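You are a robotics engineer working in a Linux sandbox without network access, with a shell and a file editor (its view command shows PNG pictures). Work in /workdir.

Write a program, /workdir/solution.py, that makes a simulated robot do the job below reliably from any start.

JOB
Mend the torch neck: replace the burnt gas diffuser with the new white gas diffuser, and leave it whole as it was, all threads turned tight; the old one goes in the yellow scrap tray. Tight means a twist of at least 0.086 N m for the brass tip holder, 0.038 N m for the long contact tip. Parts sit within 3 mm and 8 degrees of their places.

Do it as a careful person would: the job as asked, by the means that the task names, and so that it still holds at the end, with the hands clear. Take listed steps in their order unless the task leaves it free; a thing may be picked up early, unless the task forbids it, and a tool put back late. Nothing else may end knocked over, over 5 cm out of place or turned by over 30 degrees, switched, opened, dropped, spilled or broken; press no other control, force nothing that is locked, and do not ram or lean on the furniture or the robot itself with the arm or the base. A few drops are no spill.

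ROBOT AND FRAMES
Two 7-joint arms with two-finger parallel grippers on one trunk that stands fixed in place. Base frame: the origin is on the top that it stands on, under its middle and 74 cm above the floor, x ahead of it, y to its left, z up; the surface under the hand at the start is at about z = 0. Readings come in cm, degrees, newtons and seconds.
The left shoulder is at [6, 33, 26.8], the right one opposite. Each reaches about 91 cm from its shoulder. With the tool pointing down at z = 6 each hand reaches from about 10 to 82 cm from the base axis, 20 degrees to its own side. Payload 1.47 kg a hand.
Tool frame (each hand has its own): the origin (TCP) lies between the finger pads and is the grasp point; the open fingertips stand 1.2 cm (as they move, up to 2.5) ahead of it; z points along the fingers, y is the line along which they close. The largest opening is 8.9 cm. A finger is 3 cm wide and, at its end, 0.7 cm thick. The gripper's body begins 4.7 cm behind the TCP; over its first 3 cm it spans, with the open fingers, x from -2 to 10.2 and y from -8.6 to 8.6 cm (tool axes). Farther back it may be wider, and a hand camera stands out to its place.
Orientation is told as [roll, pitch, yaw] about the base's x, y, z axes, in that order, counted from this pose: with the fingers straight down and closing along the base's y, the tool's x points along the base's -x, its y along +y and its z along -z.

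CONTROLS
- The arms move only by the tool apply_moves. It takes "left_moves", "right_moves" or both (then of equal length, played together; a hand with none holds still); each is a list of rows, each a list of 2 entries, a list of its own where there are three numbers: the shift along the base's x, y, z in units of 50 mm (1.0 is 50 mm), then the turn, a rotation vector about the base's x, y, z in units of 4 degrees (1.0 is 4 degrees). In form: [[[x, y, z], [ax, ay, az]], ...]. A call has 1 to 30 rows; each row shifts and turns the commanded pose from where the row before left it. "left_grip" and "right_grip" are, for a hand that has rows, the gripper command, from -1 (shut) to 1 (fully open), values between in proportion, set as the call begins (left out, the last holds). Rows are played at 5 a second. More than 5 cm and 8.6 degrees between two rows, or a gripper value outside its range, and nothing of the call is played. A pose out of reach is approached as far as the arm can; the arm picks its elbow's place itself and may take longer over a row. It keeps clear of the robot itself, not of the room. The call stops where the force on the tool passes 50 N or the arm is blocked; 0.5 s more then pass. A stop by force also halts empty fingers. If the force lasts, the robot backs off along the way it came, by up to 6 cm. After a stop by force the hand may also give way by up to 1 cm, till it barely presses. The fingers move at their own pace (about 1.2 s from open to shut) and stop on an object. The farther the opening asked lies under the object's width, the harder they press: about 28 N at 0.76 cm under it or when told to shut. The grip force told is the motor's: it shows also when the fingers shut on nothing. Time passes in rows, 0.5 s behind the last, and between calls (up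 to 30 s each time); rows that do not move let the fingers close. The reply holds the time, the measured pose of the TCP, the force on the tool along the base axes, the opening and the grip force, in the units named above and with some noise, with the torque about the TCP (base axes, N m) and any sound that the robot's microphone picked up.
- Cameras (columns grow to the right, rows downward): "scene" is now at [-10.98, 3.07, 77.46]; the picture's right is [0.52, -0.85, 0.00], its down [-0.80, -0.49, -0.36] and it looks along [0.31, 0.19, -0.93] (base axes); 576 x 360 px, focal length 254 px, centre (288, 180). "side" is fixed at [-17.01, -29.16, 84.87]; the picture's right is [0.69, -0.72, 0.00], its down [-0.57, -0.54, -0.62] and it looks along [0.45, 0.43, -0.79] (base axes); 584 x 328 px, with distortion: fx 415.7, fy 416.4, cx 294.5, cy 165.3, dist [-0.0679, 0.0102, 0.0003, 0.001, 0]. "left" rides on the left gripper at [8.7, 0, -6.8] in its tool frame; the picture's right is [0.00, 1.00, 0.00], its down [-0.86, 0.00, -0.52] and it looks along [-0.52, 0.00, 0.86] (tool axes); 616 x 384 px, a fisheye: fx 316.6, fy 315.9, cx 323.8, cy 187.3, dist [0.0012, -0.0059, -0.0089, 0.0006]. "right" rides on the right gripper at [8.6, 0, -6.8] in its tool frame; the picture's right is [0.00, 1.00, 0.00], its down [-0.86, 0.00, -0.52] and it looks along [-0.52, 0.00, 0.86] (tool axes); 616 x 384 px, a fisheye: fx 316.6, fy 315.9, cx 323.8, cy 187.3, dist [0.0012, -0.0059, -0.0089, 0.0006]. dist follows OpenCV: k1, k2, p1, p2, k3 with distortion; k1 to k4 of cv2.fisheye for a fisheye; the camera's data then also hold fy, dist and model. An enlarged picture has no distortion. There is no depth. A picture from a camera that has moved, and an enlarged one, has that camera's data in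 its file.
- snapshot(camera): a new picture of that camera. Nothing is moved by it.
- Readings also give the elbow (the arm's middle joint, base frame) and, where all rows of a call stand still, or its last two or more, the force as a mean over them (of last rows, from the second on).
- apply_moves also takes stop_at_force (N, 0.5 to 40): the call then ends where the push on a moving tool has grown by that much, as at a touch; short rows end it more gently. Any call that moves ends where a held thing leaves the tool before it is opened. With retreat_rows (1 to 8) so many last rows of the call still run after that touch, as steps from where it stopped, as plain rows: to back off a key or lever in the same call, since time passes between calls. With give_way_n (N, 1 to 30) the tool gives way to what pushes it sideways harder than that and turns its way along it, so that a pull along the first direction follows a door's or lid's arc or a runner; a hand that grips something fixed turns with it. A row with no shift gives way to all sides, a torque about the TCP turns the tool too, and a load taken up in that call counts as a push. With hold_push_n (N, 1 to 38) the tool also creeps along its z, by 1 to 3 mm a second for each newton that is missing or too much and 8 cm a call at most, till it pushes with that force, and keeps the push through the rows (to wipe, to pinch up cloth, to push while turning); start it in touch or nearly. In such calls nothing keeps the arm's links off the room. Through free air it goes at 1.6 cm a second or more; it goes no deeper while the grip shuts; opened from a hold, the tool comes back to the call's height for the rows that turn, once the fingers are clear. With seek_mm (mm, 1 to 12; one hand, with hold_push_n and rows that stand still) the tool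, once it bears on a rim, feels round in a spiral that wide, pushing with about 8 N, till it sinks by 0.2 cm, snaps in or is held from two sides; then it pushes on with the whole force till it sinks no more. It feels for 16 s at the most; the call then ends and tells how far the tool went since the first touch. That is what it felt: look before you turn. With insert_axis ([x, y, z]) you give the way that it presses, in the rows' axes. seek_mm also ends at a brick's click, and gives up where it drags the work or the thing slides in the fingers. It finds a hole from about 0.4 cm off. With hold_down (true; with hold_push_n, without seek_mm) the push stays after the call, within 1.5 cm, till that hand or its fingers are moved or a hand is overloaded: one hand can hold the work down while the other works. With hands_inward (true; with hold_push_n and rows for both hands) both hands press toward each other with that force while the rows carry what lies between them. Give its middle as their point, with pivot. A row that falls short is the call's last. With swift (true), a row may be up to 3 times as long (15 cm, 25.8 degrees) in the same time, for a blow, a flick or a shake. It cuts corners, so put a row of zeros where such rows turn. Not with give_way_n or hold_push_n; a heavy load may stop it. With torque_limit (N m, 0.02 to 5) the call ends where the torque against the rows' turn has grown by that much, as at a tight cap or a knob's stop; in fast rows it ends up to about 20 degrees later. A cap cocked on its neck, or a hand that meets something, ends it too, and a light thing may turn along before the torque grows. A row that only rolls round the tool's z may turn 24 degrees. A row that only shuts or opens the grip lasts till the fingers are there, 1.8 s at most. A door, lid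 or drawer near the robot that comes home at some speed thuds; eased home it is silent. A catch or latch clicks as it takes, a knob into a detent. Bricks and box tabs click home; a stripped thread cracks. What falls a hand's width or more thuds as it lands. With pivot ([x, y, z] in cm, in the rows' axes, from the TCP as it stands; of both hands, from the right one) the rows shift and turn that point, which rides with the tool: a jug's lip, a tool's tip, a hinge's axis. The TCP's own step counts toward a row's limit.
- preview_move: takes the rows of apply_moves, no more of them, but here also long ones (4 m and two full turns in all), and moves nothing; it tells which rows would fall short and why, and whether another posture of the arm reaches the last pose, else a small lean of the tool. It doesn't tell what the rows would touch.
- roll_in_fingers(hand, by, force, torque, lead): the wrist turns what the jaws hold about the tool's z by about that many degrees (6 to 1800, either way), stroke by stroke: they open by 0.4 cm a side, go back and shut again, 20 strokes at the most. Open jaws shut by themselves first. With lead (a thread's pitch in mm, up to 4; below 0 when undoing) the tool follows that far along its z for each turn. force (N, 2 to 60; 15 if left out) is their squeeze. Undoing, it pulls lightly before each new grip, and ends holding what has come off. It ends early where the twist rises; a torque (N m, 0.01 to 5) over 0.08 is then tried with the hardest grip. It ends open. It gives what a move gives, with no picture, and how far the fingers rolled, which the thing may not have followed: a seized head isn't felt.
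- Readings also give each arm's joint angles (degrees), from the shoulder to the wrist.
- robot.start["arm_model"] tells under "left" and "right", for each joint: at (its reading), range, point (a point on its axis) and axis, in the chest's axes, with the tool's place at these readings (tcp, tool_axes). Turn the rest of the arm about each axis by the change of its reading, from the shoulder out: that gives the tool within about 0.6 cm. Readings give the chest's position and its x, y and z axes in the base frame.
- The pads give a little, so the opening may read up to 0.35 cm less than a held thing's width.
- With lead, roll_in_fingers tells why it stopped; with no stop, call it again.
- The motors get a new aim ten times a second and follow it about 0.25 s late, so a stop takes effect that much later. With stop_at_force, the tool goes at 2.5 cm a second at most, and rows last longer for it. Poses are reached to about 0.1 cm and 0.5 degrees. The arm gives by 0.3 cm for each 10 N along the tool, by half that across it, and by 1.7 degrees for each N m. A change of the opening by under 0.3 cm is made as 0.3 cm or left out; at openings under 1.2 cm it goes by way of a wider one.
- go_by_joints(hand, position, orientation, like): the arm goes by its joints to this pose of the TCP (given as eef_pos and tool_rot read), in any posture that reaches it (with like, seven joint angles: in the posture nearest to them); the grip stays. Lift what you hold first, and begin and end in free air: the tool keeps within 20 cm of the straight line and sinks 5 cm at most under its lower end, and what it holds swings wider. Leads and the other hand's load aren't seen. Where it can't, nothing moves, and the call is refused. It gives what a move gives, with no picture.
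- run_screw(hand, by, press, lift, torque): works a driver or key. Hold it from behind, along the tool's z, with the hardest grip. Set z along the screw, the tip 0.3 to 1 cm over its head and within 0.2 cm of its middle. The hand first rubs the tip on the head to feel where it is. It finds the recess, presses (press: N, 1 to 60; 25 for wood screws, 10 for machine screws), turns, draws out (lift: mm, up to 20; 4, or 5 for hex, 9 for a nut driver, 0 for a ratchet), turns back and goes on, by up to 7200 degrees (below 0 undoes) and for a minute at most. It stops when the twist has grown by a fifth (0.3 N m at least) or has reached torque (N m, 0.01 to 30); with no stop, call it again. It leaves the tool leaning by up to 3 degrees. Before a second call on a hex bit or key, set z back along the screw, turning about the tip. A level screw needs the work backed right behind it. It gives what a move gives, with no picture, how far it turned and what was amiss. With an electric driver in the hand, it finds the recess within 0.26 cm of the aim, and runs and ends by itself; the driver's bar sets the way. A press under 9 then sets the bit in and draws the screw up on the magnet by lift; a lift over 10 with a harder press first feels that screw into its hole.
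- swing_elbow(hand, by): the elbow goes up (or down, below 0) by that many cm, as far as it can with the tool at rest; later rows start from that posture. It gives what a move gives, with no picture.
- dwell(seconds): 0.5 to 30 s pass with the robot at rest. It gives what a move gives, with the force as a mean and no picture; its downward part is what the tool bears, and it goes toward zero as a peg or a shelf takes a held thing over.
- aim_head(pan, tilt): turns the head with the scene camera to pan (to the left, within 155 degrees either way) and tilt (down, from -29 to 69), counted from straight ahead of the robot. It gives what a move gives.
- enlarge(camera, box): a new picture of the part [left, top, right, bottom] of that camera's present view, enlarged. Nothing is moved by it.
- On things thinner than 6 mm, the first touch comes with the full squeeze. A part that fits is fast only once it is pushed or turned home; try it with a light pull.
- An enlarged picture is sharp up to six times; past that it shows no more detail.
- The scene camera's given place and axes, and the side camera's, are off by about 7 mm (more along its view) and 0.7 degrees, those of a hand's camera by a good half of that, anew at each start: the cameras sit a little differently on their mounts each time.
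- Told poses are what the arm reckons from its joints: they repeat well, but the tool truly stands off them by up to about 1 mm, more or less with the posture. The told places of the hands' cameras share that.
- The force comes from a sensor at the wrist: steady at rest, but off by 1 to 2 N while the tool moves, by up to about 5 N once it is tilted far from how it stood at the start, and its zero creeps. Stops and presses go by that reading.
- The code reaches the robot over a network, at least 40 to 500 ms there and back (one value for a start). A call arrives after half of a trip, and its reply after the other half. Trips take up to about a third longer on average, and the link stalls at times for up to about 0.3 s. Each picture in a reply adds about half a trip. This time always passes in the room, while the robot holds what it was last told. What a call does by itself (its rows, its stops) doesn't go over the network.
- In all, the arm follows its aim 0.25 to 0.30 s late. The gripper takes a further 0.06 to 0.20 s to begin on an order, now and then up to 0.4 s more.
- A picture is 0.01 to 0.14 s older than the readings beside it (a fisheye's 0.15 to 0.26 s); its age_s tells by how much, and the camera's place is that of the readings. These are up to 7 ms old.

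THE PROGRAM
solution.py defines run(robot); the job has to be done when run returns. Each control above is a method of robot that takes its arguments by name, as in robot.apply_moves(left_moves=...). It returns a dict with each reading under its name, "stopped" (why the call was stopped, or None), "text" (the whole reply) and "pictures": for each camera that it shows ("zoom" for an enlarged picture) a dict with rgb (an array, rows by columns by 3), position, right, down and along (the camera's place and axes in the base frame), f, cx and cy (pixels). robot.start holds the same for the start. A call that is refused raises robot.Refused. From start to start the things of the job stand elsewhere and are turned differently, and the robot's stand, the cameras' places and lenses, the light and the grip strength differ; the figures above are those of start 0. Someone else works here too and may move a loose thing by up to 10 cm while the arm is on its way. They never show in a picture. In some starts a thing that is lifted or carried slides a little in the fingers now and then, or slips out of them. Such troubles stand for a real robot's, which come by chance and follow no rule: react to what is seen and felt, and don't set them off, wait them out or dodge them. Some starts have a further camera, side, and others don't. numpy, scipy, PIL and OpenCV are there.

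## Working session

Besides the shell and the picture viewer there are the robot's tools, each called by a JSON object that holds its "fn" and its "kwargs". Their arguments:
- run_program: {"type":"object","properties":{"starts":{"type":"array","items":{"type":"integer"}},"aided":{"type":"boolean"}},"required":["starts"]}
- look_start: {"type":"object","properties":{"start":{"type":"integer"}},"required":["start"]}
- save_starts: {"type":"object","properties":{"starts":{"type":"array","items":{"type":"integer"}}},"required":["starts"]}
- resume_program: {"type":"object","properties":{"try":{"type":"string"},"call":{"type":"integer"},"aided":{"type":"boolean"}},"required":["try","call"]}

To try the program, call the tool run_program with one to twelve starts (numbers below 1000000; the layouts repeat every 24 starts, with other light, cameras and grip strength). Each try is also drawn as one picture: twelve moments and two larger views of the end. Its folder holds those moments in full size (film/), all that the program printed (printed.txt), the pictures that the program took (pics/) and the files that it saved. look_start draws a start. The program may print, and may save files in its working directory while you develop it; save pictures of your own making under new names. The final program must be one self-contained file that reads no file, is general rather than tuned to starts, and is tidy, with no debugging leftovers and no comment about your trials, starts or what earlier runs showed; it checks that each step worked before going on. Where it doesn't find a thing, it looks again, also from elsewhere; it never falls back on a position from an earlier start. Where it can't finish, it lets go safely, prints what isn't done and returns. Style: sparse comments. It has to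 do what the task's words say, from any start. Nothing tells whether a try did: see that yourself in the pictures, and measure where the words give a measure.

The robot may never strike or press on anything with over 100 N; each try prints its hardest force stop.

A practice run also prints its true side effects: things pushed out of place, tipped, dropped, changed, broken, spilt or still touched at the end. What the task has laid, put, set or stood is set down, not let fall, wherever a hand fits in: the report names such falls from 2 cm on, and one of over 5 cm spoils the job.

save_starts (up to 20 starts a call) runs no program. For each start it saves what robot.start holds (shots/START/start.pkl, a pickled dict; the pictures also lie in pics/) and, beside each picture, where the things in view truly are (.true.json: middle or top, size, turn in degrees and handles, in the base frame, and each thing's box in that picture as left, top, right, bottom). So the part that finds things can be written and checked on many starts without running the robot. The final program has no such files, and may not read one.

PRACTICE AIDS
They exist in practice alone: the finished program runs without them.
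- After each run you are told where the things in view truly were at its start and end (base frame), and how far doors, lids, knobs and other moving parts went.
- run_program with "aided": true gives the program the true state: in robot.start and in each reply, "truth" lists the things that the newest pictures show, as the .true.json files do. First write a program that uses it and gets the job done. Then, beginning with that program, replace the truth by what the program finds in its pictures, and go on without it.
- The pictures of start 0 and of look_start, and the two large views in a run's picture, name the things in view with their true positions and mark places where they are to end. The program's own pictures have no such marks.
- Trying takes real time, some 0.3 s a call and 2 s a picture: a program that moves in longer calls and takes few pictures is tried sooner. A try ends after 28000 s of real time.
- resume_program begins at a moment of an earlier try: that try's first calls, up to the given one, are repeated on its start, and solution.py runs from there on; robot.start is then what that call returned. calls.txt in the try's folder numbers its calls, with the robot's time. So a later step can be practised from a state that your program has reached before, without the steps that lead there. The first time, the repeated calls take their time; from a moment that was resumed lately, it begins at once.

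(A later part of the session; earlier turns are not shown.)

```bash
cd /workdir; ls; wc -l dev/s*.py dev/harness.py solution.py build.py; cat build.py; cat dev/s1_vision.py
```

```text
__pycache__
build.py
dev
mont.py
pics
runs
shots
solution.py
st.py
start0
summ.py
v
   283 dev/s1_vision.py
   154 dev/s2_room.py
   126 dev/s3_hand.py
   726 dev/s4_job.py
    75 dev/harness.py
  1367 solution.py
     9 build.py
  2740 total
import sys,re
mode=sys.argv[1] if len(sys.argv)>1 else 'dev'
src=''.join(open(f'dev/{n}.py').read() for n in('s1_vision','s2_room','s3_hand','s4_job'))
if mode=='final':
    src=''.join(l for l in src.splitlines(True) if not l.rstrip().endswith('# dbg'))
else:
    src+=open('dev/harness.py').read()+'\nDROP=%s\nMAXDROPS=%s\n'%(sys.argv[2] if len(sys.argv)>2 else '{}',sys.argv[3] if len(sys.argv)>3 else 3)
    if len(sys.argv)>4: src+=open(sys.argv[4]).read()
open('solution.py','w').write(src); compile(src,'solution.py','exec'); print(len(src.splitlines()),'lines')
"""Replace the burnt gas diffuser of a torch neck. Lengths in cm, angles in degrees."""
import re
from collections import namedtuple

import cv2
import numpy as np
from scipy.optimize import least_squares
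from scipy.spatial.transform import Rotation as Rot

UP = np.array([0.0, 0.0, 1.0])

# A round part's place: the middle of its lower end, and the way to its upper end.
Pose = namedtuple("Pose", "foot axis")


class Failure(Exception):
    """The job cannot go on."""


class Setback(Exception):
    """A step went amiss; the part has to be looked for and taken anew."""


def unit(v):
    v = np.asarray(v, float)
    return v / np.linalg.norm(v, axis=-1, keepdims=True)


def heading(angle):
    return np.array([np.cos(np.radians(angle)), np.sin(np.radians(angle)), 0.0])


def bearing(v):
    return np.degrees(np.arctan2(v[1], v[0]))


def apart(a, b):
    return np.linalg.norm(np.asarray(a)[..., :2] - np.asarray(b)[..., :2], axis=-1)


class Shape:
    """A body of revolution. wall, bore and rims (its sharp edges) are (radius, height) pairs."""

    def __init__(self, wall, rims, bore=((-1, 0), (-1, 1)), blank=(0, 0)):
        self.wall, self.bore = np.array(wall, float), np.array(bore, float)
        self.rims, self.blank = rims, blank
        self.radius, self.length = self.wall.max(0)

    def width(self, height):
        return 2 * np.interp(height, self.wall[:, 1], self.wall[:, 0])

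    def bounds(self, pose, margin=0.0):
        ends = np.array([pose.foot, pose.foot + pose.axis * self.length])
        return (ends[:, None] + np.r_[np.eye(3), -np.eye(3)] * (self.radius + margin)).reshape(-1, 3)

    def middle(self, pose):
        return pose.foot + pose.axis * self.length / 2

    def at(self, middle, axis):
        return Pose(middle - axis * self.length / 2, axis)

    def outline(self, pose, eye, step=0.12):
        """Points and tangents of the edges that are seen from eye."""
        gap = eye - pose.foot
        high = gap @ pose.axis
        out = gap - high * pose.axis
        far = np.linalg.norm(out)
        frame = np.array([out / far, np.cross(pose.axis, out / far), pose.axis])
        points, tangents = [], []
        for r, h in self.rims:
            t = np.linspace(0, 2 * np.pi, max(12, int(2 * np.pi * r / step)), endpoint=False)
            points.append(np.c_[r * np.cos(t), r * np.sin(t), h + 0 * t])
            tangents.append(np.c_[-np.sin(t), np.cos(t), 0 * t])
        for (r0, h0), (r1, h1) in zip(self.wall, self.wall[1:]):
            if h1 - h0 < 0.2 or self.blank[0] < (h0 + h1) / 2 < self.blank[1]:
                continue
            slope = (r1 - r0) / (h1 - h0)
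            c = (r0 + slope * (high - h0)) / far
            if abs(c) < 0.9:
                h = np.arange(h0 + step / 2, h1, step)
                r = r0 + slope * (h - h0)
                for s in (np.sqrt(1 - c * c), -np.sqrt(1 - c * c)):
                    points.append(np.c_[r * c, r * s, h])
                    tangents.append(np.tile([slope * c, slope * s, 1], (len(h), 1)))
        points, tangents = np.vstack(points), np.vstack(tangents)
        sight = unit(np.array([far, 0, high]) - points)
        q = points[:, None] + np.geomspace(0.05, self.length + 2, 40)[:, None] * sight[:, None]
        r, h = np.hypot(q[..., 0], q[..., 1]), q[..., 2]
        solid = ((h > 0.01) & (h < self.length - 0.01)
                 & (r < np.interp(h, self.wall[:, 1], self.wall[:, 0]) - 0.01)
                 & (r > np.interp(h, self.bore[:, 1], self.bore[:, 0]) + 0.01))
        seen = ~solid.any(1)
        return pose.foot + points[seen] @ frame, tangents[seen] @ frame


class Part(Shape):
    """seat: its foot's height on the neck. The others are measured from its foot: where the
    fingertips go when it stands (pinch), where it is taken when it lies (hold) and to be stood up (turn).
    """

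    def __init__(self, name, seat, pinch, hold, turn, reversible=False, **shape):
        super().__init__(**shape)
        self.name, self.seat, self.reversible = name, seat, reversible
        self.pinch, self.hold, self.turn = pinch, hold, turn


def sleeve(length):
    wall = [(0.925, 0), (0.975, 0.05), (0.975, length - 0.05), (0.925, length)]
    return dict(wall=wall, bore=[(0.53, 0), (0.53, length)], rims=wall + [(0.53, 0.05), (0.53, length - 0.05)],
                reversible=True)


NOZZLE = Part("nozzle", 6.5, pinch=3.4, hold=3.5, turn=3.9,
              wall=[(1.38, 0), (1.38, 5.47), (1.08, 8)], bore=[(1.1, 0), (1.1, 5.47), (0.85, 8)],
              rims=[(1.38, 0), (1.1, 0), (1.08, 8), (0.85, 8)])
HOLDER = Part("tip holder", 10.3, pinch=0.2, hold=0.8, turn=2.8, blank=(0, 0.95),
              wall=[(0.78, 0), (0.78, 0.95), (0.68, 0.96), (0.68, 1.525), (0.625, 1.58), (0.495, 1.59),
                    (0.495, 3.245), (0.25, 4)],
              rims=[(0.68, 1.525), (0.625, 1.58), (0.25, 4)])
WASHER = Part("washer", 9.7, pinch=0.12, hold=0.3, turn=0.9, **sleeve(0.6))
OLD = Part("burnt diffuser", 7.7, pinch=0.5, hold=1.0, turn=1.95, **sleeve(2.0))
NEW = Part("new diffuser", 7.7, pinch=0.5, hold=1.0, turn=1.95, **sleeve(2.0))
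MOUTH = Shape([(1.08, 0), (1.08, 0.05)], [(1.08, 0.05), (0.85, 0.05)], bore=[(0.85, 0), (0.85, 0.05)])
STUD_TOP = 11.1
NECK = Shape([(1.35, 5.5), (1.35, 6.5), (1.05, 6.51), (1.05, 7.6), (0.48, 7.61), (0.48, 10.2), (0.3, STUD_TOP)],
             [(1.35, 6.5), (0.3, STUD_TOP)], blank=(7.6, STUD_TOP))


class View:
    """A picture with its camera. mount corrects the camera's told place and axes."""

    def __init__(self, picture, mount):
        self.picture, self.rgb = picture, picture["rgb"]
        self.size = np.array(self.rgb.shape[1::-1])
        self.focal = np.array([picture["f"], picture.get("fy", picture["f"])])
        self.centre = np.array([picture["cx"], picture["cy"]])
        self.bend = picture["dist"] if picture.get("model") == "fisheye" else None
        u, _, vt = np.linalg.svd(np.array([picture[k] for k in ("right", "down", "along")], float))
        self.told_axes = u @ vt
        self.remount(mount)
        self.tone = cv2.GaussianBlur(np.sqrt(self.rgb.astype(np.float32) + 8) * 16, (0, 0), 1.2)
        self.grain = float(np.median(np.linalg.norm(np.diff(self.tone[::4], axis=1), axis=2)))

    def remount(self, mount):
        self.origin = self.picture["position"] + mount[:3] @ self.told_axes
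        self.axes = Rot.from_rotvec(mount[3:]).as_matrix() @ self.told_axes

    def _bent(self, angle):
        return angle * (1 + sum(k * angle ** (2 * i + 2) for i, k in enumerate(self.bend)))

    def project(self, points):
        q = (np.asarray(points, float) - self.origin) @ self.axes.T
        if self.bend is None:
            return self.centre + self.focal * q[..., :2] / np.maximum(q[..., 2:], 1e-3)
        r = np.linalg.norm(q[..., :2], axis=-1, keepdims=True) + 1e-9
        return self.centre + self.focal * q[..., :2] / r * self._bent(np.minimum(np.arctan2(r, q[..., 2:]), 1.3))

    def on_level(self, pixels, z):
        q = (np.asarray(pixels, float) - self.centre) / self.focal
        if self.bend is not None:
            r = np.linalg.norm(q, axis=-1, keepdims=True) + 1e-9
            angle = r
            for _ in range(6):
                angle = np.minimum(angle + r - self._bent(angle), 1.3)
            q = q / r * np.tan(angle)
        ray = np.concatenate([q, np.ones_like(q[..., :1])], -1) @ self.axes
        return self.origin + ray * (z - self.origin[2]) / ray[..., 2:]

    def shows(self, pixels, margin=3):
        return ((pixels > margin) & (pixels < self.size - margin)).all(-1)

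    def scale(self, point):
        """Pixels to a centimetre at that point."""
        return self.focal[0] / ((point - self.origin) @ self.axes[2])

    def tints(self):
        """Red and blue against green, and brightness: logarithms, counted from the mat's."""
        light = np.log(cv2.GaussianBlur(self.rgb.astype(np.float32), (0, 0), 1) + 4)
        tint = light[..., [0, 2, 1]] - light[..., 1:2] * np.float32([1, 1, 0])
        green = (tint[..., 0] < -0.08) & (tint[..., 0] > -0.6) & (tint[..., 1] < -0.02)
        return tint - np.median(tint[green], 0) if green.any() else tint

    def sample(self, image, pixels):
        pixels = pixels.astype(np.float32)
        return cv2.remap(image, pixels[..., 0], pixels[..., 1], cv2.INTER_LINEAR, borderMode=cv2.BORDER_REPLICATE)

    def trace(self, shape, pose, step=0.12, keep=None):
        """The shape's edges here: points, their pixels and the normals in the picture."""
        points, tangents = shape.outline(pose, self.origin, step)
        pixels = self.project(points)
        along = unit(self.project(points + 0.01 * tangents) - pixels + 1e-9)
        use = self.shows(pixels) & (True if keep is None else keep(points))
        return points[use], pixels[use], along[use, ::-1] * [1, -1]

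    def nearest_edges(self, pixels, normals, reach):
        """How far along each normal an edge lies, and how clear it is (0 to 1)."""
        steps = np.arange(-np.ceil(2 * reach) - 2, np.ceil(2 * reach) + 3)
        line = pixels[:, None] + steps[:, None] * normals[:, None]
        side = 1.5 * normals[:, None, ::-1] * [1, -1]
        tone = sum(self.sample(self.tone, line + k * side) for k in (-1, 0, 1)) / 3
        slope = np.linalg.norm(np.gradient(tone, axis=1), axis=2)
        before, here, after = slope[:, :-2], slope[:, 1:-1], slope[:, 2:]
        clear = np.clip(here / (4 * self.grain + 0.8) - 0.5, 0, 1) * (here > before) * (here >= after)
        best = (clear * here ** 0.3 * np.exp(-0.5 * (steps[1:-1] / reach) ** 2)).argmax(1)
        a, b, c, clear = (m[np.arange(len(best)), best] for m in (before, here, after, clear))
        return steps[1:-1][best] + np.clip(0.5 * (a - c) / (a - 2 * b + c - 1e-9), -0.5, 0.5), clear


def refine(views, shape, pose, slack, frame=np.eye(3), keep=None, rough=0.12):
    """Fit a pose to the edges in the views; gives it with the share of its outline that is found.

    slack is how far the pose may be off along (cm) and about (degrees) the columns of frame.
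    """
    free = np.kron(np.eye(2), frame) * np.r_[slack[:3], np.radians(slack[3:])]
    spent = np.zeros(6)
    for width in list(np.geomspace(rough, 0.02, 7)) + [0.015, 0.015]:
        middle, rows, gaps, hits = shape.middle(pose), [np.eye(6)], [-spent], []
        for view in views:
            points, pixels, normals = view.trace(shape, pose, keep=keep)
            if len(points) < 12:
                return pose, 0.0
            scale = view.scale(middle)
            reach = max(1.5, width * scale)
            gap, clear = view.nearest_edges(pixels, normals, reach)
            grad = np.stack([((view.project(points + 1e-3 * e) - pixels) * normals).sum(1) / 1e-3
                             for e in np.eye(3)], 1)
            weight = np.sqrt(clear / (1 + (gap / (0.7 * reach)) ** 2) ** 2) / (2 * reach)
            rows.append(np.c_[grad, np.cross(points - middle, grad)] @ free * weight[:, None])
            gaps.append(gap * weight)
            hits.append(clear * (np.abs(gap) < max(1.2, 0.02 * scale)))
        change = np.linalg.lstsq(np.vstack(rows), np.concatenate(gaps), rcond=None)[0]
        spent += change
        move = free @ change
        pose = shape.at(middle + move[:3], Rot.from_rotvec(move[3:]).apply(pose.axis))
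    return pose, float(np.concatenate(hits).mean())


def slide(view, shape, poses, reach, keep=None):
    """Shift each pose sideways by up to reach to where its outline suits best; best first."""
    shrink = min(1.0, 22 / view.scale(shape.middle(poses[0])))
    small = cv2.resize(view.tone, None, fx=shrink, fy=shrink, interpolation=cv2.INTER_AREA)
    dx, dy = (cv2.Sobel(small, cv2.CV_32F, i, 1 - i, scale=1 / 8) for i in (1, 0))
    xx, xy, yy = (dx * dx).sum(2), (dx * dy).sum(2), (dy * dy).sum(2)
    strength, heading = np.sqrt(xx + yy), 0.5 * np.arctan2(2 * xy, xx - yy)
    strength = strength / (strength + 5 + 3 * view.grain)
    span = int(reach * shrink * view.scale(shape.middle(poses[0]))) + 1
    fields = [np.pad(cv2.GaussianBlur(strength * (np.cos(heading - k * np.pi / 12) ** 8 - 0.2), (0, 0), 0.8), span + 1)
              for k in range(12)]
    found = []
    for pose in poses:
        _, pixels, normals = view.trace(shape, pose, 0.2, keep)
        if len(pixels) < 12:
            continue
        bins = np.round(np.arctan2(normals[:, 1], normals[:, 0]) * 12 / np.pi).astype(int) % 12
        corners = np.round((pixels + 0.5) * shrink + 0.5).astype(int)
        score = sum(fields[k][v:v + 2 * span + 1, u:u + 2 * span + 1] for k, (u, v) in zip(bins, corners))
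        v, u = np.unravel_index(score.argmax(), score.shape)
        middle = shape.middle(pose)
        there = view.on_level(view.project(middle) + (np.array([u, v]) - span) / shrink, middle[2])
        found.append((score[v, u] / len(pixels) ** 0.8, shape.at(there, pose.axis)))
    return [pose for _, pose in sorted(found, key=lambda item: -item[0])]


def right_colour(view, part, pose):
    """Tells the washer and the two diffusers from each other and from other round things."""
    if part not in (WASHER, OLD, NEW):
        return True
    sight = unit(view.origin - part.middle(pose))
    axis = pose.axis * np.sign(sight @ pose.axis)
    out = unit(sight - axis * (sight @ axis))
    t = np.linspace(-0.8, 0.8, 15)[:, None]
    arc = np.cos(t) * out + np.sin(t) * np.cross(axis, out)
    if sight @ axis > 0.4:
        spots = 0.76 * arc + axis * part.length / 2
    else:
        spots = part.radius * arc + axis * part.length / 4
    red, green, blue = np.median(view.sample(view.rgb, view.project(part.middle(pose) + spots)[None])[0], 0) + 4
    note("   colour", part.name, red, green, blue)  # dbg
    if part is WASHER:
        return red > 1.5 * green and green < 1.5 * blue
    if part is NEW:
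        return red < 1.3 * blue and blue < 1.2 * red and green > 105
    return blue < red < 1.5 * green and green < min(170, 1.35 * blue)
```

```bash
cd /workdir; cat dev/s2_room.py dev/s3_hand.py
```

```text
CELL = 0.25
CORNER = np.array([-15.0, -105.0])
GRID = np.dstack(np.meshgrid(np.arange(CORNER[0], 90, CELL), np.arange(CORNER[1], 65, CELL), 0, indexing="ij"))
WALL = 99.0


class Slab:
    """A square thing on the mat, told by its tint."""

    def __init__(self, name, side, height, tint, spread):
        self.name, self.side, self.height, self.tint, self.spread = name, side, height, tint, spread
        self.centre = self.turn = None

    def inset(self, points):
        """How far inside its outline the points are."""
        gap = points - self.centre
        return self.side / 2 - np.maximum(abs(gap @ heading(self.turn)), abs(gap @ heading(self.turn + 90)))

    def locate(self, views):
        fits = []
        for view in views:
            tint = view.tints()
            mask = (abs(tint[..., :2] - self.tint) < self.spread).all(2).astype(np.uint8)
            mask = cv2.morphologyEx(mask, cv2.MORPH_OPEN, np.ones((3, 3)))
            for contour in cv2.findContours(mask, cv2.RETR_EXTERNAL, cv2.CHAIN_APPROX_NONE)[0]:
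                edge = view.on_level(contour[:, 0], 0)
                area = cv2.contourArea(cv2.convexHull(edge[:, :2].astype(np.float32)))
                if not 0.8 < area / self.side ** 2 < 1.6 or not view.shows(contour[:, 0]).all():
                    continue
                beside = view.project(edge + 1.5 * unit(edge - edge.mean(0)))
                if is_mat(view.sample(tint, beside[None])).mean() > 0.55:
                    fits.append(self._fit(view.origin, edge))
        fits = sorted((fit for fit in fits if fit.cost < 4), key=lambda fit: fit.cost)
        note("slab", self.name, [(f.x, round(f.cost, 2)) for f in fits])  # dbg
        if fits:
            self.centre, self.turn = np.r_[fits[0].x[:2], 0], fits[0].x[2]
        return bool(fits)

    def _fit(self, eye, edge):
        ways = np.array([heading(a) for a in range(0, 360, 10)])
        extent = (edge @ ways.T).max(0)

        def misfit(x):
            low = np.array([np.r_[x[:2], 0] + 0.69 * self.side * heading(x[2] + a) for a in range(45, 360, 90)])
            high = eye + (low + self.height * UP - eye) * eye[2] / (eye[2] - self.height)
            return (np.r_[low, high] @ ways.T).max(0) - extent

        centre, _, turn = cv2.minAreaRect(edge[:, :2].astype(np.float32))
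        return least_squares(misfit, [*centre, turn], loss="cauchy", f_scale=0.4)


def is_mat(tint):
    return (abs(tint[..., 0]) < 0.09) & (abs(tint[..., 1]) < 0.06) & (tint[..., 2] > -0.9)


def disc(radius):
    return cv2.getStructuringElement(cv2.MORPH_ELLIPSE, (2 * round(radius / CELL) + 1,) * 2)


def height_at(relief, points):
    i, j = np.moveaxis(np.round((points[..., :2] - CORNER) / CELL).astype(int), -1, 0)
    return relief[np.clip(i, 0, relief.shape[0] - 1), np.clip(j, 0, relief.shape[1] - 1)]


class Room:
    """What stands on the mat, as a map of heights."""

    def __init__(self):
        self.plate = Slab("blue stand", 12, 1.5, (-0.15, 0.65), (0.3, 0.35))
        self.board = Slab("spares board", 12, 0.9, (0.37, -0.23), (0.11, 0.14))
        self.tray = Slab("yellow tray", 11, 2.8, (0.45, -1.2), (0.16, 0.7))
        self.slabs = (self.plate, self.board, self.tray)
        self.surroundings = None

    def survey(self, views):
        """True if the stand, the board and the tray are all in the views."""
        if not all([slab.locate(views) for slab in self.slabs]):
            return False
        mat, paper = np.zeros((2,) + GRID.shape[:2], bool)
        for view in views:
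            pixels = view.project(GRID)
            tint, shown = view.sample(view.tints(), pixels), view.shows(pixels)
            mat |= shown & is_mat(tint)
            if abs(view.origin[1] - self.plate.centre[1]) < 25:
                paper |= shown & (abs(tint - (0.19, 0.08, 0.6)) < (0.07, 0.07, 0.6)).all(2)
        for slab in self.slabs:
            mat |= slab.inset(GRID) > -1.5
        mat = cv2.morphologyEx(mat.astype(np.uint8), cv2.MORPH_OPEN, disc(0.75))
        mat = largest_patch(cv2.morphologyEx(mat, cv2.MORPH_CLOSE, disc(0.75)))
        table = cv2.fillConvexPoly(np.zeros_like(mat), cv2.convexHull(cv2.findNonZero(mat)), 1)
        self.surroundings = np.where(table, np.where(mat, 0, 8), WALL).astype(np.float32)
        ahead = (GRID[..., 0] > self.plate.centre[0]) & (apart(GRID, self.plate.centre) < 45)
        paper = cv2.morphologyEx((paper & ahead).astype(np.uint8), cv2.MORPH_OPEN, disc(0.25))
        if paper.sum() * CELL ** 2 > 100:
            self._add_leaflet(GRID[largest_patch(paper) > 0])
        return True

    def _add_leaflet(self, points):
        """The leaflet leans back from the longest straight edge that it turns to the stand."""
        def foot(angle):
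            depth = points @ heading(angle)
            return points[depth < depth.min() + 0.8]

        angle = max(np.arange(-40, 40.1, 0.5), key=lambda a: len(foot(a)))
        back, along = heading(angle), heading(angle + 90)
        depth, across = GRID @ back - (points @ back).min(), GRID @ along
        ends = foot(angle) @ along
        hidden = max(0, 42 - np.ptp(ends)) + 0.5
        note("leaflet", angle, (points @ back).min(), ends.min(), ends.max())  # dbg
        under = (depth > -0.3) & (depth < 22) & (across > ends.min() - hidden) & (across < ends.max() + hidden)
        self.surroundings[under] = np.clip(1 + 1.8 * depth[under], 0, 27)

    def level(self, point):
        """The height of what a part would rest on there."""
        for slab, level in zip(self.slabs, (self.plate.height, self.board.height, 0.4)):
            if slab.inset(point) > 0:
                return level
        return 0.0

    def relief(self, places):
        relief = self.surroundings.copy()
        tray, plate = self.tray.inset(GRID), self.plate.inset(GRID)
        raised = [(tray > 0, 0.4), ((tray > 0) & (tray < 0.5), self.tray.height),
                  (self.board.inset(GRID) > 0, self.board.height), (apart(GRID, self.board.centre) < 0.5, 1.7),
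                  (plate > 0, self.plate.height), (plate > 3.6, 3.7), (apart(GRID, self.plate.centre) < 1.4, STUD_TOP)]
        for part, pose in places.items():
            top = pose.foot + part.length * pose.axis
            run = (top - pose.foot) * (1, 1, 0)
            share = np.clip((GRID - pose.foot) @ run / (run @ run + 1e-6), 0, 1)
            raised.append((apart(GRID, pose.foot + share[..., None] * run) < part.radius,
                           max(top[2], pose.foot[2]) + part.radius * np.hypot(*pose.axis[:2])))
        for where, height in raised:
            relief[where] = np.maximum(relief[where], height)
        return relief


def largest_patch(mask):
    _, labels, stats, _ = cv2.connectedComponentsWithStats(mask)
    return (labels == 1 + stats[1:, cv2.CC_STAT_AREA].argmax()).astype(np.uint8)


def changes(before, after):
    """Pixels of the small things that a view shows and an earlier one from the same place doesn't."""
    pixels = np.dstack(np.meshgrid(*map(np.arange, after.size)))
    was = before.sample(before.tints(), before.project(after.on_level(pixels, 0.5)))
    now, near = after.tints(), np.ones((3, 3))
    shade = cv2.blur(now - was, (41, 41))[..., 2:] * np.float32([0, 0, 1])
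    excess = np.maximum(now - shade - cv2.dilate(was, near), cv2.erode(was, near) - now + shade)
    mask = (excess > (0.08, 0.08, 0.22)).any(2).astype(np.uint8)
    mask = cv2.morphologyEx(mask, cv2.MORPH_CLOSE, np.ones((5, 5)))
    _, _, stats, centres = cv2.connectedComponentsWithStats(cv2.morphologyEx(mask, cv2.MORPH_OPEN, near))
    return centres[1:][(stats[1:, cv2.CC_STAT_AREA] > 20) & (stats[1:, 2:4].max(1) < 130)]


FULL_OPENING = 8.9
STILL = [[0, 0, 0], [0, 0, 0]]


def rotation(angles):
    return Rot.from_euler("xyz", angles, degrees=True).as_matrix() @ np.diag([-1.0, 1.0, -1.0])


def fingertip(opening):
    """How far the fingertips stand ahead of the TCP."""
    return np.interp(opening, [0, 1.4, 2, 2.8, 3.5, 4.5, 6, 8.9], [2.44, 2.54, 2.55, 2.52, 2.47, 2.37, 2.11, 1.25])


def lattice(xs, ys, zs):
    return np.stack(np.meshgrid(xs, ys, zs), -1).reshape(-1, 3)


def hull(opening, shut_to):
    """Points on the fingers, the gripper, its camera and the wrist, in the tool frame."""
    half, tip = opening / 2, fingertip(shut_to)
    sides = np.array([[-1], [1]])
    ring = np.array([heading(a) for a in range(0, 360, 20)])
    return np.vstack([
        lattice(np.linspace(-1.45, 1.45, 7), sides * (half + np.array([0, 0.35, 0.7])), np.arange(tip, -1, -0.7)),
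        lattice(np.linspace(-1.3, 1.3, 4), sides * (half + np.array([0.7, 1.3])), [tip - 1.5, -1]),
        lattice([-1.2, 0, 1.2], sides * (half + np.array([1, 1.7, 2.4])), [tip - 3.5, -3]),
        lattice([-2, 0, 2], np.linspace(-1, 1, 11) * max(5.5, half + 4.2), [-4.7]),
        lattice([-3, 3], np.linspace(-5.5, 5.5, 8), [-8, -11, -14]),
        lattice([4, 6, 8, 10.2], [-2, 0, 2], [-4.7, -7, -9]),
        *[radius * ring - depth * UP for radius, depth in ((5, 17), (6, 21), (10, 25), (10, 30))]])


class Hand:
    def __init__(self, robot, side):
        self.robot, self.side, self.reading = robot, side, robot.start
        self.base = np.add(robot.start["chest position"], robot.start["arm_model"][side]["point"][0])

    def read(self, name):
        return np.array(self.reading[f"{self.side}_{name}"], float)

    @property
    def pos(self):
        return self.read("eef_pos")

    @property
    def rot(self):
        return rotation(self.read("tool_rot"))

    @property
    def opening(self):
        return float(self.read("grip_width"))

    @property
    def twist(self):
        return self.read("joint angles")[6]

    @property
    def angles(self):
        """Roll, pitch and yaw, with the yaw counted on through whole turns as the wrist is wound."""
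        angles = self.read("tool_rot")
        angles[2] += 360 * np.round((self.yaw_at(self.pos, self.twist) - angles[2]) / 360)
        return angles

    def yaw_at(self, point, twist):
        """The tool's yaw over that point with the last joint at about that angle."""
        return bearing(point - self.base) + (180 + twist) * (1 if self.side == "left" else -1)

    def call(self, control, **arguments):
        self.reading = getattr(self.robot, control)(**arguments)
        return self.reading["stopped"] or ""

    def play(self, rows, **options):
        for i in range(0, len(rows), 30):
            stopped = self.call("apply_moves", **{f"{self.side}_moves": rows[i:i + 30]}, **options)
            if stopped:
                return stopped
        return ""

    def rows(self, way, step, turn):
        pos, angles, rows = self.pos, self.angles, []
        for to, to_angles in way:
            count = max(1, int(np.ceil(max(np.linalg.norm(to - pos) / step, np.linalg.norm(to_angles - angles) / turn))))
            frames = [rotation(a) for a in np.linspace(angles, to_angles, count + 1)]
            for before, after in zip(frames, frames[1:]):
                spin = Rot.from_matrix(after @ before.T).as_rotvec(degrees=True)
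                rows.append([((to - pos) / count / 5).tolist(), (spin / 4).tolist()])
            pos, angles = to, to_angles
        return rows

    def reaches(self, way):
        way = way[::-1][::len(way) // 24 + 1][::-1]
        text = self.robot.preview_move(**{f"{self.side}_moves": self.rows(way, 400, 170)})["text"]
        return "fall short" not in text

    def follow(self, way, step=3.0, **options):
        return self.play(self.rows(way, step, 8) + [STILL], **options)

    def shift(self, by, step=3.0, **options):
        count = max(1, int(np.ceil(np.linalg.norm(by) / step)))
        return self.play([[(np.asarray(by) / count / 5).tolist(), [0, 0, 0]]] * count + [STILL], **options)

    def is_at(self, pos, angles, within):
        lean = Rot.from_matrix(self.rot @ rotation(angles).T).magnitude()
        return np.linalg.norm(self.pos - pos) < within and lean < 0.15 * within

    def settle(self, pos, angles):
        for _ in range(4):
            if self.is_at(pos, angles, 0.03) or self.follow([(pos, angles)], step=1.0):
                break
        return self.is_at(pos, angles, 0.15)

    def grip(self, opening):
        command = float(np.clip(2 * opening / FULL_OPENING - 1, -1, 1))
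        return self.play([STILL], **{f"{self.side}_grip": command})

    def raise_elbow(self):
        return self.call("swing_elbow", hand=self.side, by=30)

    def hides(self, points, eye):
        """Which points lie behind the fingers as seen from eye."""
        p, e = (points - self.pos) @ self.rot, (eye - self.pos) @ self.rot
        enter = np.maximum(0, np.maximum((-1.5 - p[:, 0]) / (e[0] - p[:, 0]), (p[:, 2] - 2.55) / (p[:, 2] - e[2])))
        leave = (1.5 - p[:, 0]) / (e[0] - p[:, 0])
        return (enter < leave) & (abs(p[:, 1]) * (1 - enter) > self.opening / 2 - 0.05)
```

```bash
cd /workdir; sed -n 1,380p dev/s4_job.py
```

```text
Grasp = namedtuple("Grasp", "pos angles opening width")

STATIONS = [(34, -45), (28, -26), (22, -5), (23, 16)]
MORE_STATIONS = [(42, -55), (40, -30), (28, 5), (32, 28), (20, -50)]
TWISTS = (-90, -60, -120, -30, -150, 0, 30, 60, 90, 120, 150)
STAND_UP_PITCH = 60
TOUCH = 4.0


def is_standing(pose):
    return pose.axis[2] > 0.96


def is_lying(pose):
    return abs(pose.axis[2]) < 0.6


class Job:
    def __init__(self, robot):
        self.robot = robot
        self.hand = Hand(robot, "right")
        self.room = Room()
        self.mount = np.zeros(6)
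        self.lens = None
        self.overview = []
        self.neck = None
        self.places = {}
        self.held = self.in_hand = None
        self.lost_at = None

    # Looking

    def look(self, points=None):
        """The hand camera's whole picture, or an enlarged one round the points."""
        if points is None:
            picture = self.robot.snapshot(camera="right")["pictures"]["right"]
            self.lens = picture, self.hand.pos, self.hand.rot
            return View(picture, self.mount)
        picture, pos, rot = self.lens
        pixels = View(picture, self.mount).project((points - self.hand.pos) @ self.hand.rot @ rot.T + pos)
        size = np.array(picture["rgb"].shape[1::-1])
        half = int(np.clip(np.ptp(pixels, axis=0).max() / 2, 52, size[1] / 2))
        u, v = np.clip((pixels.min(0) + pixels.max(0)) / 2, half, size - half).astype(int).tolist()
        reply = self.robot.enlarge(camera="right", box=[u - half, v - half, u + half, v + half])
        return View(reply["pictures"]["zoom"], self.mount)

    def unhidden(self, view):
        return lambda points: ~self.hand.hides(points, view.origin)

    def visit(self, station):
        pos = np.array([*station, 32.0])
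        angles = np.array([0, 25, self.hand.yaw_at(pos, -120)])
        if self.room.surroundings is not None:
            return self.travel(pos, angles)
        self.move([(self.hand.pos + UP * max(0, 32 - self.hand.pos[2]), self.hand.angles), (pos, angles)])
        return True

    def survey(self):
        for station in STATIONS + MORE_STATIONS:
            self.visit(station)
            self.overview.append((station, self.look()))
            if len(self.overview) >= len(STATIONS) and self.room.survey([view for _, view in self.overview]):
                return
        raise Failure("cannot find the " + " or the ".join(s.name for s in self.room.slabs if s.centre is None))

    def calibrate(self):
        """Learn the neck's place and the camera's true mount from views of the nozzle's mouth."""
        top = NOZZLE.seat + NOZZLE.length
        mouth = Pose(self.room.plate.centre + (top - MOUTH.length) * UP, UP)
        self.places[NOZZLE] = Pose(self.room.plate.centre + NOZZLE.seat * UP, UP)
        sightings = []
        for offset, twist in (((0, 0, 14), -130), ((3, 5, 6), -130), ((3, -5, 6), -130), ((0, 0, 4.5), -140),
                              ((0, 0, 4.5), -50), ((0, 0, 4.5), 40), ((0, 0, 12), 40), ((0, 0, 4.5), -100)):
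            pos = mouth.foot + offset
            if not self.travel(pos, np.array([0, 0, self.hand.yaw_at(mouth.foot, twist)])):
                continue
            view = self.look(MOUTH.bounds(mouth, 1))
            seen, share = self.fit(view, MOUTH, [mouth], 2.0, (1, 1, 1, 0, 0, 0))
            note("cal", seen.foot, share)  # dbg
            if share > 0.7:
                sightings.append((view, view.axes @ (seen.foot - view.origin)))

        def misfit(x):
            errors = []
            for view, sight in sightings:
                view.remount(x[:6])
                error = sight - view.axes @ (np.r_[x[6:], mouth.foot[2]] - view.origin)
                errors.append(error - 0.7 * unit(sight) * (error @ unit(sight)))
            return np.r_[np.ravel(errors) / 0.02, x[:3] / 0.4, x[3:6] / 0.008]

        if len(sightings) < 4:
            raise Failure("cannot see the nozzle on the neck")
        fit = least_squares(misfit, np.r_[np.zeros(6), mouth.foot[:2]], loss="soft_l1")
        note("mount", fit.x, np.abs(fit.fun).max())  # dbg
        self.mount, self.neck = fit.x[:6], np.r_[fit.x[6:], 0]
        for _, view in self.overview:
            view.remount(self.mount)
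        self.room.survey([view for _, view in self.overview])
        self.room.plate.centre = self.neck.copy()
        self.places = {part: Pose(self.neck + part.seat * UP, UP) for part in (NOZZLE, HOLDER, WASHER, OLD)}
        self.places[NEW] = Pose(self.room.board.centre + self.room.board.height * UP, UP)

    def fit(self, view, shape, guesses, reach, slack, frame=np.eye(3)):
        """The best pose that lies within reach of one of the guesses, and its share of found edges."""
        keep = self.unhidden(view)
        starts = slide(view, shape, guesses, reach, keep)[:5] if reach else guesses
        fits = [refine([view], shape, pose, slack, frame, keep) for pose in starts]
        fits = [fit for fit in fits if fit[1] > 0.3 and right_colour(view, shape, fit[0])]
        return max(fits, key=lambda fit: fit[1], default=(guesses[0], 0.0))

    def recognise(self, view, part, point):
        """The part near that point in any attitude, or None."""
        pixel, level = view.project(point), self.room.level(point)
        turns = np.arange(0, 180 if part.reversible else 360, 7.5 if part is NOZZLE else 12)
        guesses = [part.at(view.on_level(pixel, level + part.length / 2), way * UP)
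                   for way in ((1, -1) if part is NOZZLE else (1,))]
        guesses += [part.at(view.on_level(pixel, level + part.radius), heading(turn)) for turn in turns]
        pose, share = self.fit(view, part, guesses, 1.5 + part.length / 3, (0.4, 0.4, 0.7, 8, 8, 8))
        note("  recognise", part.name, point, pose, share)  # dbg
        taken = any(np.linalg.norm(other.middle(place) - part.middle(pose)) < 0.5
                    for other, place in self.places.items() if other is not part)
        return pose if share > 0.42 and not taken else None

    def inspect(self, part, guess):
        """Take a close look at a part off the neck; gives its pose or None."""
        self.places[part] = guess
        middle = part.middle(guess)
        if not self.hover(middle, max(guess.foot[2], 2 * middle[2] - guess.foot[2]) + 5.5):
            return None
        view = self.look(part.bounds(guess, 1.5))
        if is_standing(guess) and abs(guess.foot[2] - self.room.level(middle)) < 0.1:
            pose, share = self.fit(view, part, [guess], 1.2, (0.3, 0.3, 0.02, 0, 0, 0))
            note("  inspect", part.name, pose.foot, share)  # dbg
            if share > 0.55:
                return pose
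        pose = self.recognise(view, part, middle)
        if pose is None:
            return None
        self.places[part] = pose
        keep, twist = self.unhidden(view), self.hand.twist
        if not self.hover(part.middle(pose), self.hand.pos[2], [t for t in TWISTS if abs(t - twist) > 50]):
            return pose
        views = [view, self.look(part.bounds(pose, 1))]
        pose, share = refine(views, part, pose, (0.5, 0.5, 0.5, 10, 10, 10), rough=0.3)
        note("  two views", part.name, pose, share)  # dbg
        if part.reversible and pose.axis[2] < 0:
            pose = part.at(part.middle(pose), -pose.axis)
        if pose.axis[2] > 0.997:
            pose = part.at(part.middle(pose), UP)
        return pose if share > 0.4 else None

    def over_neck(self, height):
        if not self.travel(self.neck + height * UP, self.neck_angles()):
            raise Failure("cannot reach the neck")

    def neck_angles(self):
        return np.array([0, 0, self.hand.yaw_at(self.neck, -110)])

    def on_neck(self, pose):
        return apart(pose.foot, self.neck) < 1 and pose.foot[2] > 6

    def spot_on_neck(self, part):
        """The part's pose on the neck, seated or riding higher, or None."""
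        self.over_neck(max([STUD_TOP] + [pose.foot[2] + p.length for p, pose in self.places.items()
                                         if self.on_neck(pose)] + [part.seat + part.length]) + 4.6)
        seated = Pose(self.neck + part.seat * UP, UP)
        view = self.look(part.bounds(Pose(seated.foot + UP, UP), 1))
        top = 14.5 if part is NOZZLE else STUD_TOP
        for heights, slack in (([part.seat], (0.06, 0.06, 0.1, 0, 0, 0)),
                               (np.arange(part.seat, top, 0.2), (0.06, 0.06, 0.2, 2, 2, 0))):
            pose, share = self.fit(view, part, [Pose(self.neck + z * UP, UP) for z in heights], 0, slack)
            note("  on neck", part.name, pose.foot - seated.foot, pose.axis, share)  # dbg
            if share > 0.5 and apart(pose.foot, self.neck) < 0.3:
                return pose
        return None

    def sight_neck(self):
        """Bring the neck's place up to date for the arm's present posture."""
        shape = HOLDER if HOLDER in self.places and self.on_neck(self.places[HOLDER]) else NECK
        guess = Pose(self.neck + (HOLDER.seat * UP if shape is HOLDER else 0), UP)
        view = self.look(self.neck + np.outer((5.5, 14.5 if shape is HOLDER else 12), UP))
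        pose, share = self.fit(view, shape, [guess], 0, (0.1, 0.1, 0.03, 0, 0, 0))
        note("  neck", pose.foot - guess.foot, share)  # dbg
        if share > 0.35 and apart(pose.foot, self.neck) < 0.25:
            self.neck = pose.foot * (1, 1, 0)

    def sight_held(self):
        """Measure how the part sits in the fingers now, as it may have slid."""
        part, pose, rot = self.held, self.held_pose(), self.hand.rot
        view = self.look(part.bounds(Pose(pose.foot - 0.4 * UP, pose.axis), 0.4))
        best, share = self.fit(view, part, [pose], 0, (0.1, 0.05, 0.06, 0.3, 1, 0), rot)
        guesses = [part.at(part.middle(pose) - drop * UP, Rot.from_rotvec(lean * rot[:, 1], degrees=True).apply(pose.axis))
                   for drop in np.arange(0, 0.8 + part.length / 4, 0.3) for lean in (-12, -6, 0, 6, 12)]
        slid, slid_share = self.fit(view, part, guesses, 0.5, (0.3, 0.05, 0.3, 0.3, 6, 0), rot)
        note("  held", part.name, (best.foot - pose.foot) @ rot, best.axis @ rot, share, "|", (slid.foot - pose.foot) @ rot, slid.axis @ rot, slid_share)  # dbg
        if slid_share > share + 0.06:
            best, share = slid, slid_share
        if share > 0.35:
            self.take_in(part, best)
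        else:
            self.move([(self.hand.pos, self.hand.angles)])
        check_held(self)  # dbg
        return share > 0.35

    def find(self, part):
        """Where the part is: where it was last seen, else wherever the room looks changed."""
        last = self.places.get(part)
        near = self.lost_at if last is None else last.foot
        pose = None
        if last is not None and not self.on_neck(last):
            pose = self.inspect(part, last)
        elif apart(near, self.neck) < 3:
            pose = self.spot_on_neck(part)
        for stations in (self.overview, self.overview[::-1]):
            if pose is None:
                pose = self.search(part, near, stations)
        if pose is None:
            pose = self.spot_on_neck(part)
        if pose is None:
            raise Failure(f"cannot find the {part.name}")
        self.places[part] = pose
        check_found(part, pose)  # dbg
        return pose

    def search(self, part, near, stations):
        note("search", part.name, near)  # dbg
        self.places.pop(part, None)
        self.move([(self.hand.pos + UP * max(0, 20 - self.hand.pos[2]), self.hand.angles)])
        self.hand.grip(FULL_OPENING)
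        for station, before in sorted(stations, key=lambda item: apart(item[0], near)):
            if not self.visit(station):
                continue
            view = self.look()
            points = [view.on_level(pixel, 1.0) for pixel in changes(before, view)]
            points = [p for p in points if height_at(self.room.surroundings, p) < WALL]
            points.sort(key=lambda p: apart(p, near))
            note(" candidates", np.round(points, 1).tolist())  # dbg
            guesses = [self.recognise(self.look(part.bounds(part.at(p, UP), 2 + part.length / 2)), part, p)
                       for p in points[:10]]
            for guess in guesses:
                pose = guess and self.inspect(part, guess)
                if pose:
                    return pose
                self.places.pop(part, None)
        return None

    # Moving

    def held_pose(self):
        rot = self.hand.rot
        return Pose(self.hand.pos + rot @ self.in_hand.foot, rot @ self.in_hand.axis)

    def take_in(self, part, pose):
        rot = self.hand.rot
        self.places.pop(part, None)
        self.held, self.in_hand = part, Pose((pose.foot - self.hand.pos) @ rot, pose.axis @ rot)

    def check_hold(self, stopped=""):
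        if self.held and ("left the tool" in stopped or self.hand.opening < 0.4):
            part, self.lost_at, self.held = self.held, self.held_pose().foot, None
            raise Setback(f"the {part.name} slipped out of the fingers")
        return stopped

    def move(self, way, **options):
        return self.check_hold(self.hand.follow(way, **options))

    def shift(self, by, **options):
        return self.check_hold(self.hand.shift(by, **options))

    def body(self, opening=None):
        """Points of the hand and of what it holds, in the tool frame."""
        opening = self.hand.opening if opening is None else opening
        points = hull(opening, opening)
        return np.vstack([points, self.held.bounds(self.in_hand)]) if self.held else points

    @staticmethod
    def lowest(relief, points, pos, angles):
        """The least height of the TCP at which the points clear the relief."""
        offsets = points @ rotation(angles).T
        return (height_at(relief, pos + offsets) - offsets[:, 2]).max()

    def route(self, pos, angles):
        """A way to that pose over everything in the room, or None. Loads are carried low."""
        hand = self.hand
        count = int(max(apart(pos, hand.pos) / 2.5, np.linalg.norm(angles - hand.angles) / 8)) + 2
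        points, turns = np.linspace(hand.pos, pos, count), np.linspace(hand.angles, angles, count)
        out = apart(points, hand.base)
        points[:, :2] += ((points - hand.base) * np.maximum(0, min(out[0], out[-1], 26) / out - 1)[:, None])[:, :2]
        relief, body = cv2.dilate(self.room.relief(self.places), disc(1.25)), self.body()
        floor = np.array([self.lowest(relief, body, p, a) for p, a in zip(points, turns)]) + 1.5
        floor = np.max([floor, np.r_[floor[1:], 0], np.r_[0, floor[:-1]]], 0)
        floor = np.minimum(np.maximum.accumulate(floor), np.maximum.accumulate(floor[::-1])[::-1])
        if floor.max() > 45:
            return None
        points[:, 2] = floor if self.held and apart(pos, hand.pos) > 8 else np.maximum(points[:, 2], floor)
        points[0, 2] = max(points[0, 2], hand.pos[2])
        points[-1, 2] = max(points[-1, 2], pos[2])
        return list(zip(points, turns)) + [(pos, angles)]

    def travel(self, pos, angles, then=()):
        """Go there if that pose, and those to follow, are in reach."""
        if self.hand.is_at(pos, angles, 0.3):
            return True
        way = self.route(pos, angles)
        if way is None or not self.hand.reaches(way + list(then)):
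            note("  no way to", pos, angles, way is None)  # dbg
            return False
        stopped = self.move(way)
        if not stopped and not self.hand.is_at(pos, angles, 0.4):
            stopped = self.move(way[-1:]) if self.hand.is_at(pos, angles, 1.5) else "short"
        if stopped:
            note("!!! travel stopped", stopped, pos, angles, self.hand.pos, self.hand.angles)  # dbg
            self.shift(3 * UP)
        elif self.hand.read("elbow")[2] < 48 and not angles[:2].any():
            self.check_hold(self.hand.raise_elbow())
        return not stopped

    def hover(self, point, height, twists=TWISTS):
        """Bring the camera over a point, at least that high."""
        relief, body = cv2.dilate(self.room.relief(self.places), disc(1.0)), self.body()
        options = []
        for pitch in (0, 25, -20):
            for twist in twists:
                angles = np.array([0, pitch, self.hand.yaw_at(point, twist)])
                pos = point - rotation(angles)[:, 2] * (height - point[2])
                rise = max(0, self.lowest(relief, body, pos, angles) + 1 - pos[2])
                cost = rise + abs(pitch) / 5 + abs(twist + 90) / 100 + abs(twist - self.hand.twist) / 80
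                options.append((cost, pos + rise * UP, angles))
        options.sort(key=lambda option: option[0])
        return any(self.travel(pos, angles) for cost, pos, angles in options if cost < 25)

    # Taking and leaving parts off the neck

    def grasps(self, part, pose, turn_up):
        """Ways to take the part that leave the hand clear of everything else, best first."""
        relief = cv2.dilate(self.room.relief({p: q for p, q in self.places.items() if p is not part}), disc(0.25))
        lying, middle = is_lying(pose), part.middle(pose)
        nominal = self.hand.yaw_at(middle, -90)
        if lying:
            yaws = bearing(pose.axis) + np.arange(0, 360, 90)
            yaws = nominal + 90 - (nominal + 90 - yaws) % 360
        else:
            yaws = nominal + np.arange(60, -255, -15)
        options = []
        for yaw in yaws:
            along = pose.axis @ heading(yaw)
            by_ends = lying and abs(along) < 0.4
            if not lying and abs(pose.axis @ heading(yaw + 90)) > 0.2:
                continue
            for pitch in (0, 25, -30, STAND_UP_PITCH):
                place = part.at(middle, -pose.axis) if part.reversible and lying and along < 0 else pose
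                rights = turn_up and (pitch == -30 and pose.axis[2] < -0.6 or pitch == STAND_UP_PITCH
                                      and lying and not by_ends and place.axis @ heading(yaw) > 0)
                if pitch == STAND_UP_PITCH and not rights:
                    continue
                angles, sine = np.array([0, pitch, yaw]), np.sin(np.radians(pitch))
                if lying:
                    height = part.length / 2 if by_ends else part.turn if rights else part.hold
                    anchor = place.foot + height * place.axis
                    width = part.length if by_ends else part.width(min(height, part.length - 0.1))
                    low, spare = anchor[2] - 1.0, 0.7
                else:
                    anchor = middle + (pose.foot - middle) * np.sign(pose.axis[2]) + part.pinch * pose.axis * np.sign(pose.axis[2])
                    width, low, spare = 2 * part.radius, anchor[2], 0.18 + part.length / 8
                tip = anchor * (1, 1, 0) - 1.45 * sine * heading(yaw) + (low + 1.5 * abs(sine)) * UP
                pos = tip - rotation(angles)[:, 2] * fingertip(width)
                for play in (1.4, 0.7):
                    opening = min(width + play, FULL_OPENING)
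                    points = np.vstack([hull(opening, width), hull(width, width)])
                    rise = max(0, self.lowest(relief, points, pos, angles) + 0.1 - pos[2])
                    if rise <= spare:
                        tight = self.lowest(cv2.dilate(relief, disc(0.5)), points, pos, angles) > pos[2] + spare
                        cost = (rise + 3 * tight + (play < 1) + 6 * by_ends + (-8 if rights else abs(pitch) / 5)
                                + abs(yaw - nominal) / 120)
                        options.append((cost, Grasp(pos + rise * UP, angles, opening, width)))
        return [grasp for _, grasp in sorted(options, key=lambda option: option[0])]

    def pick(self, part, turn_up):
```

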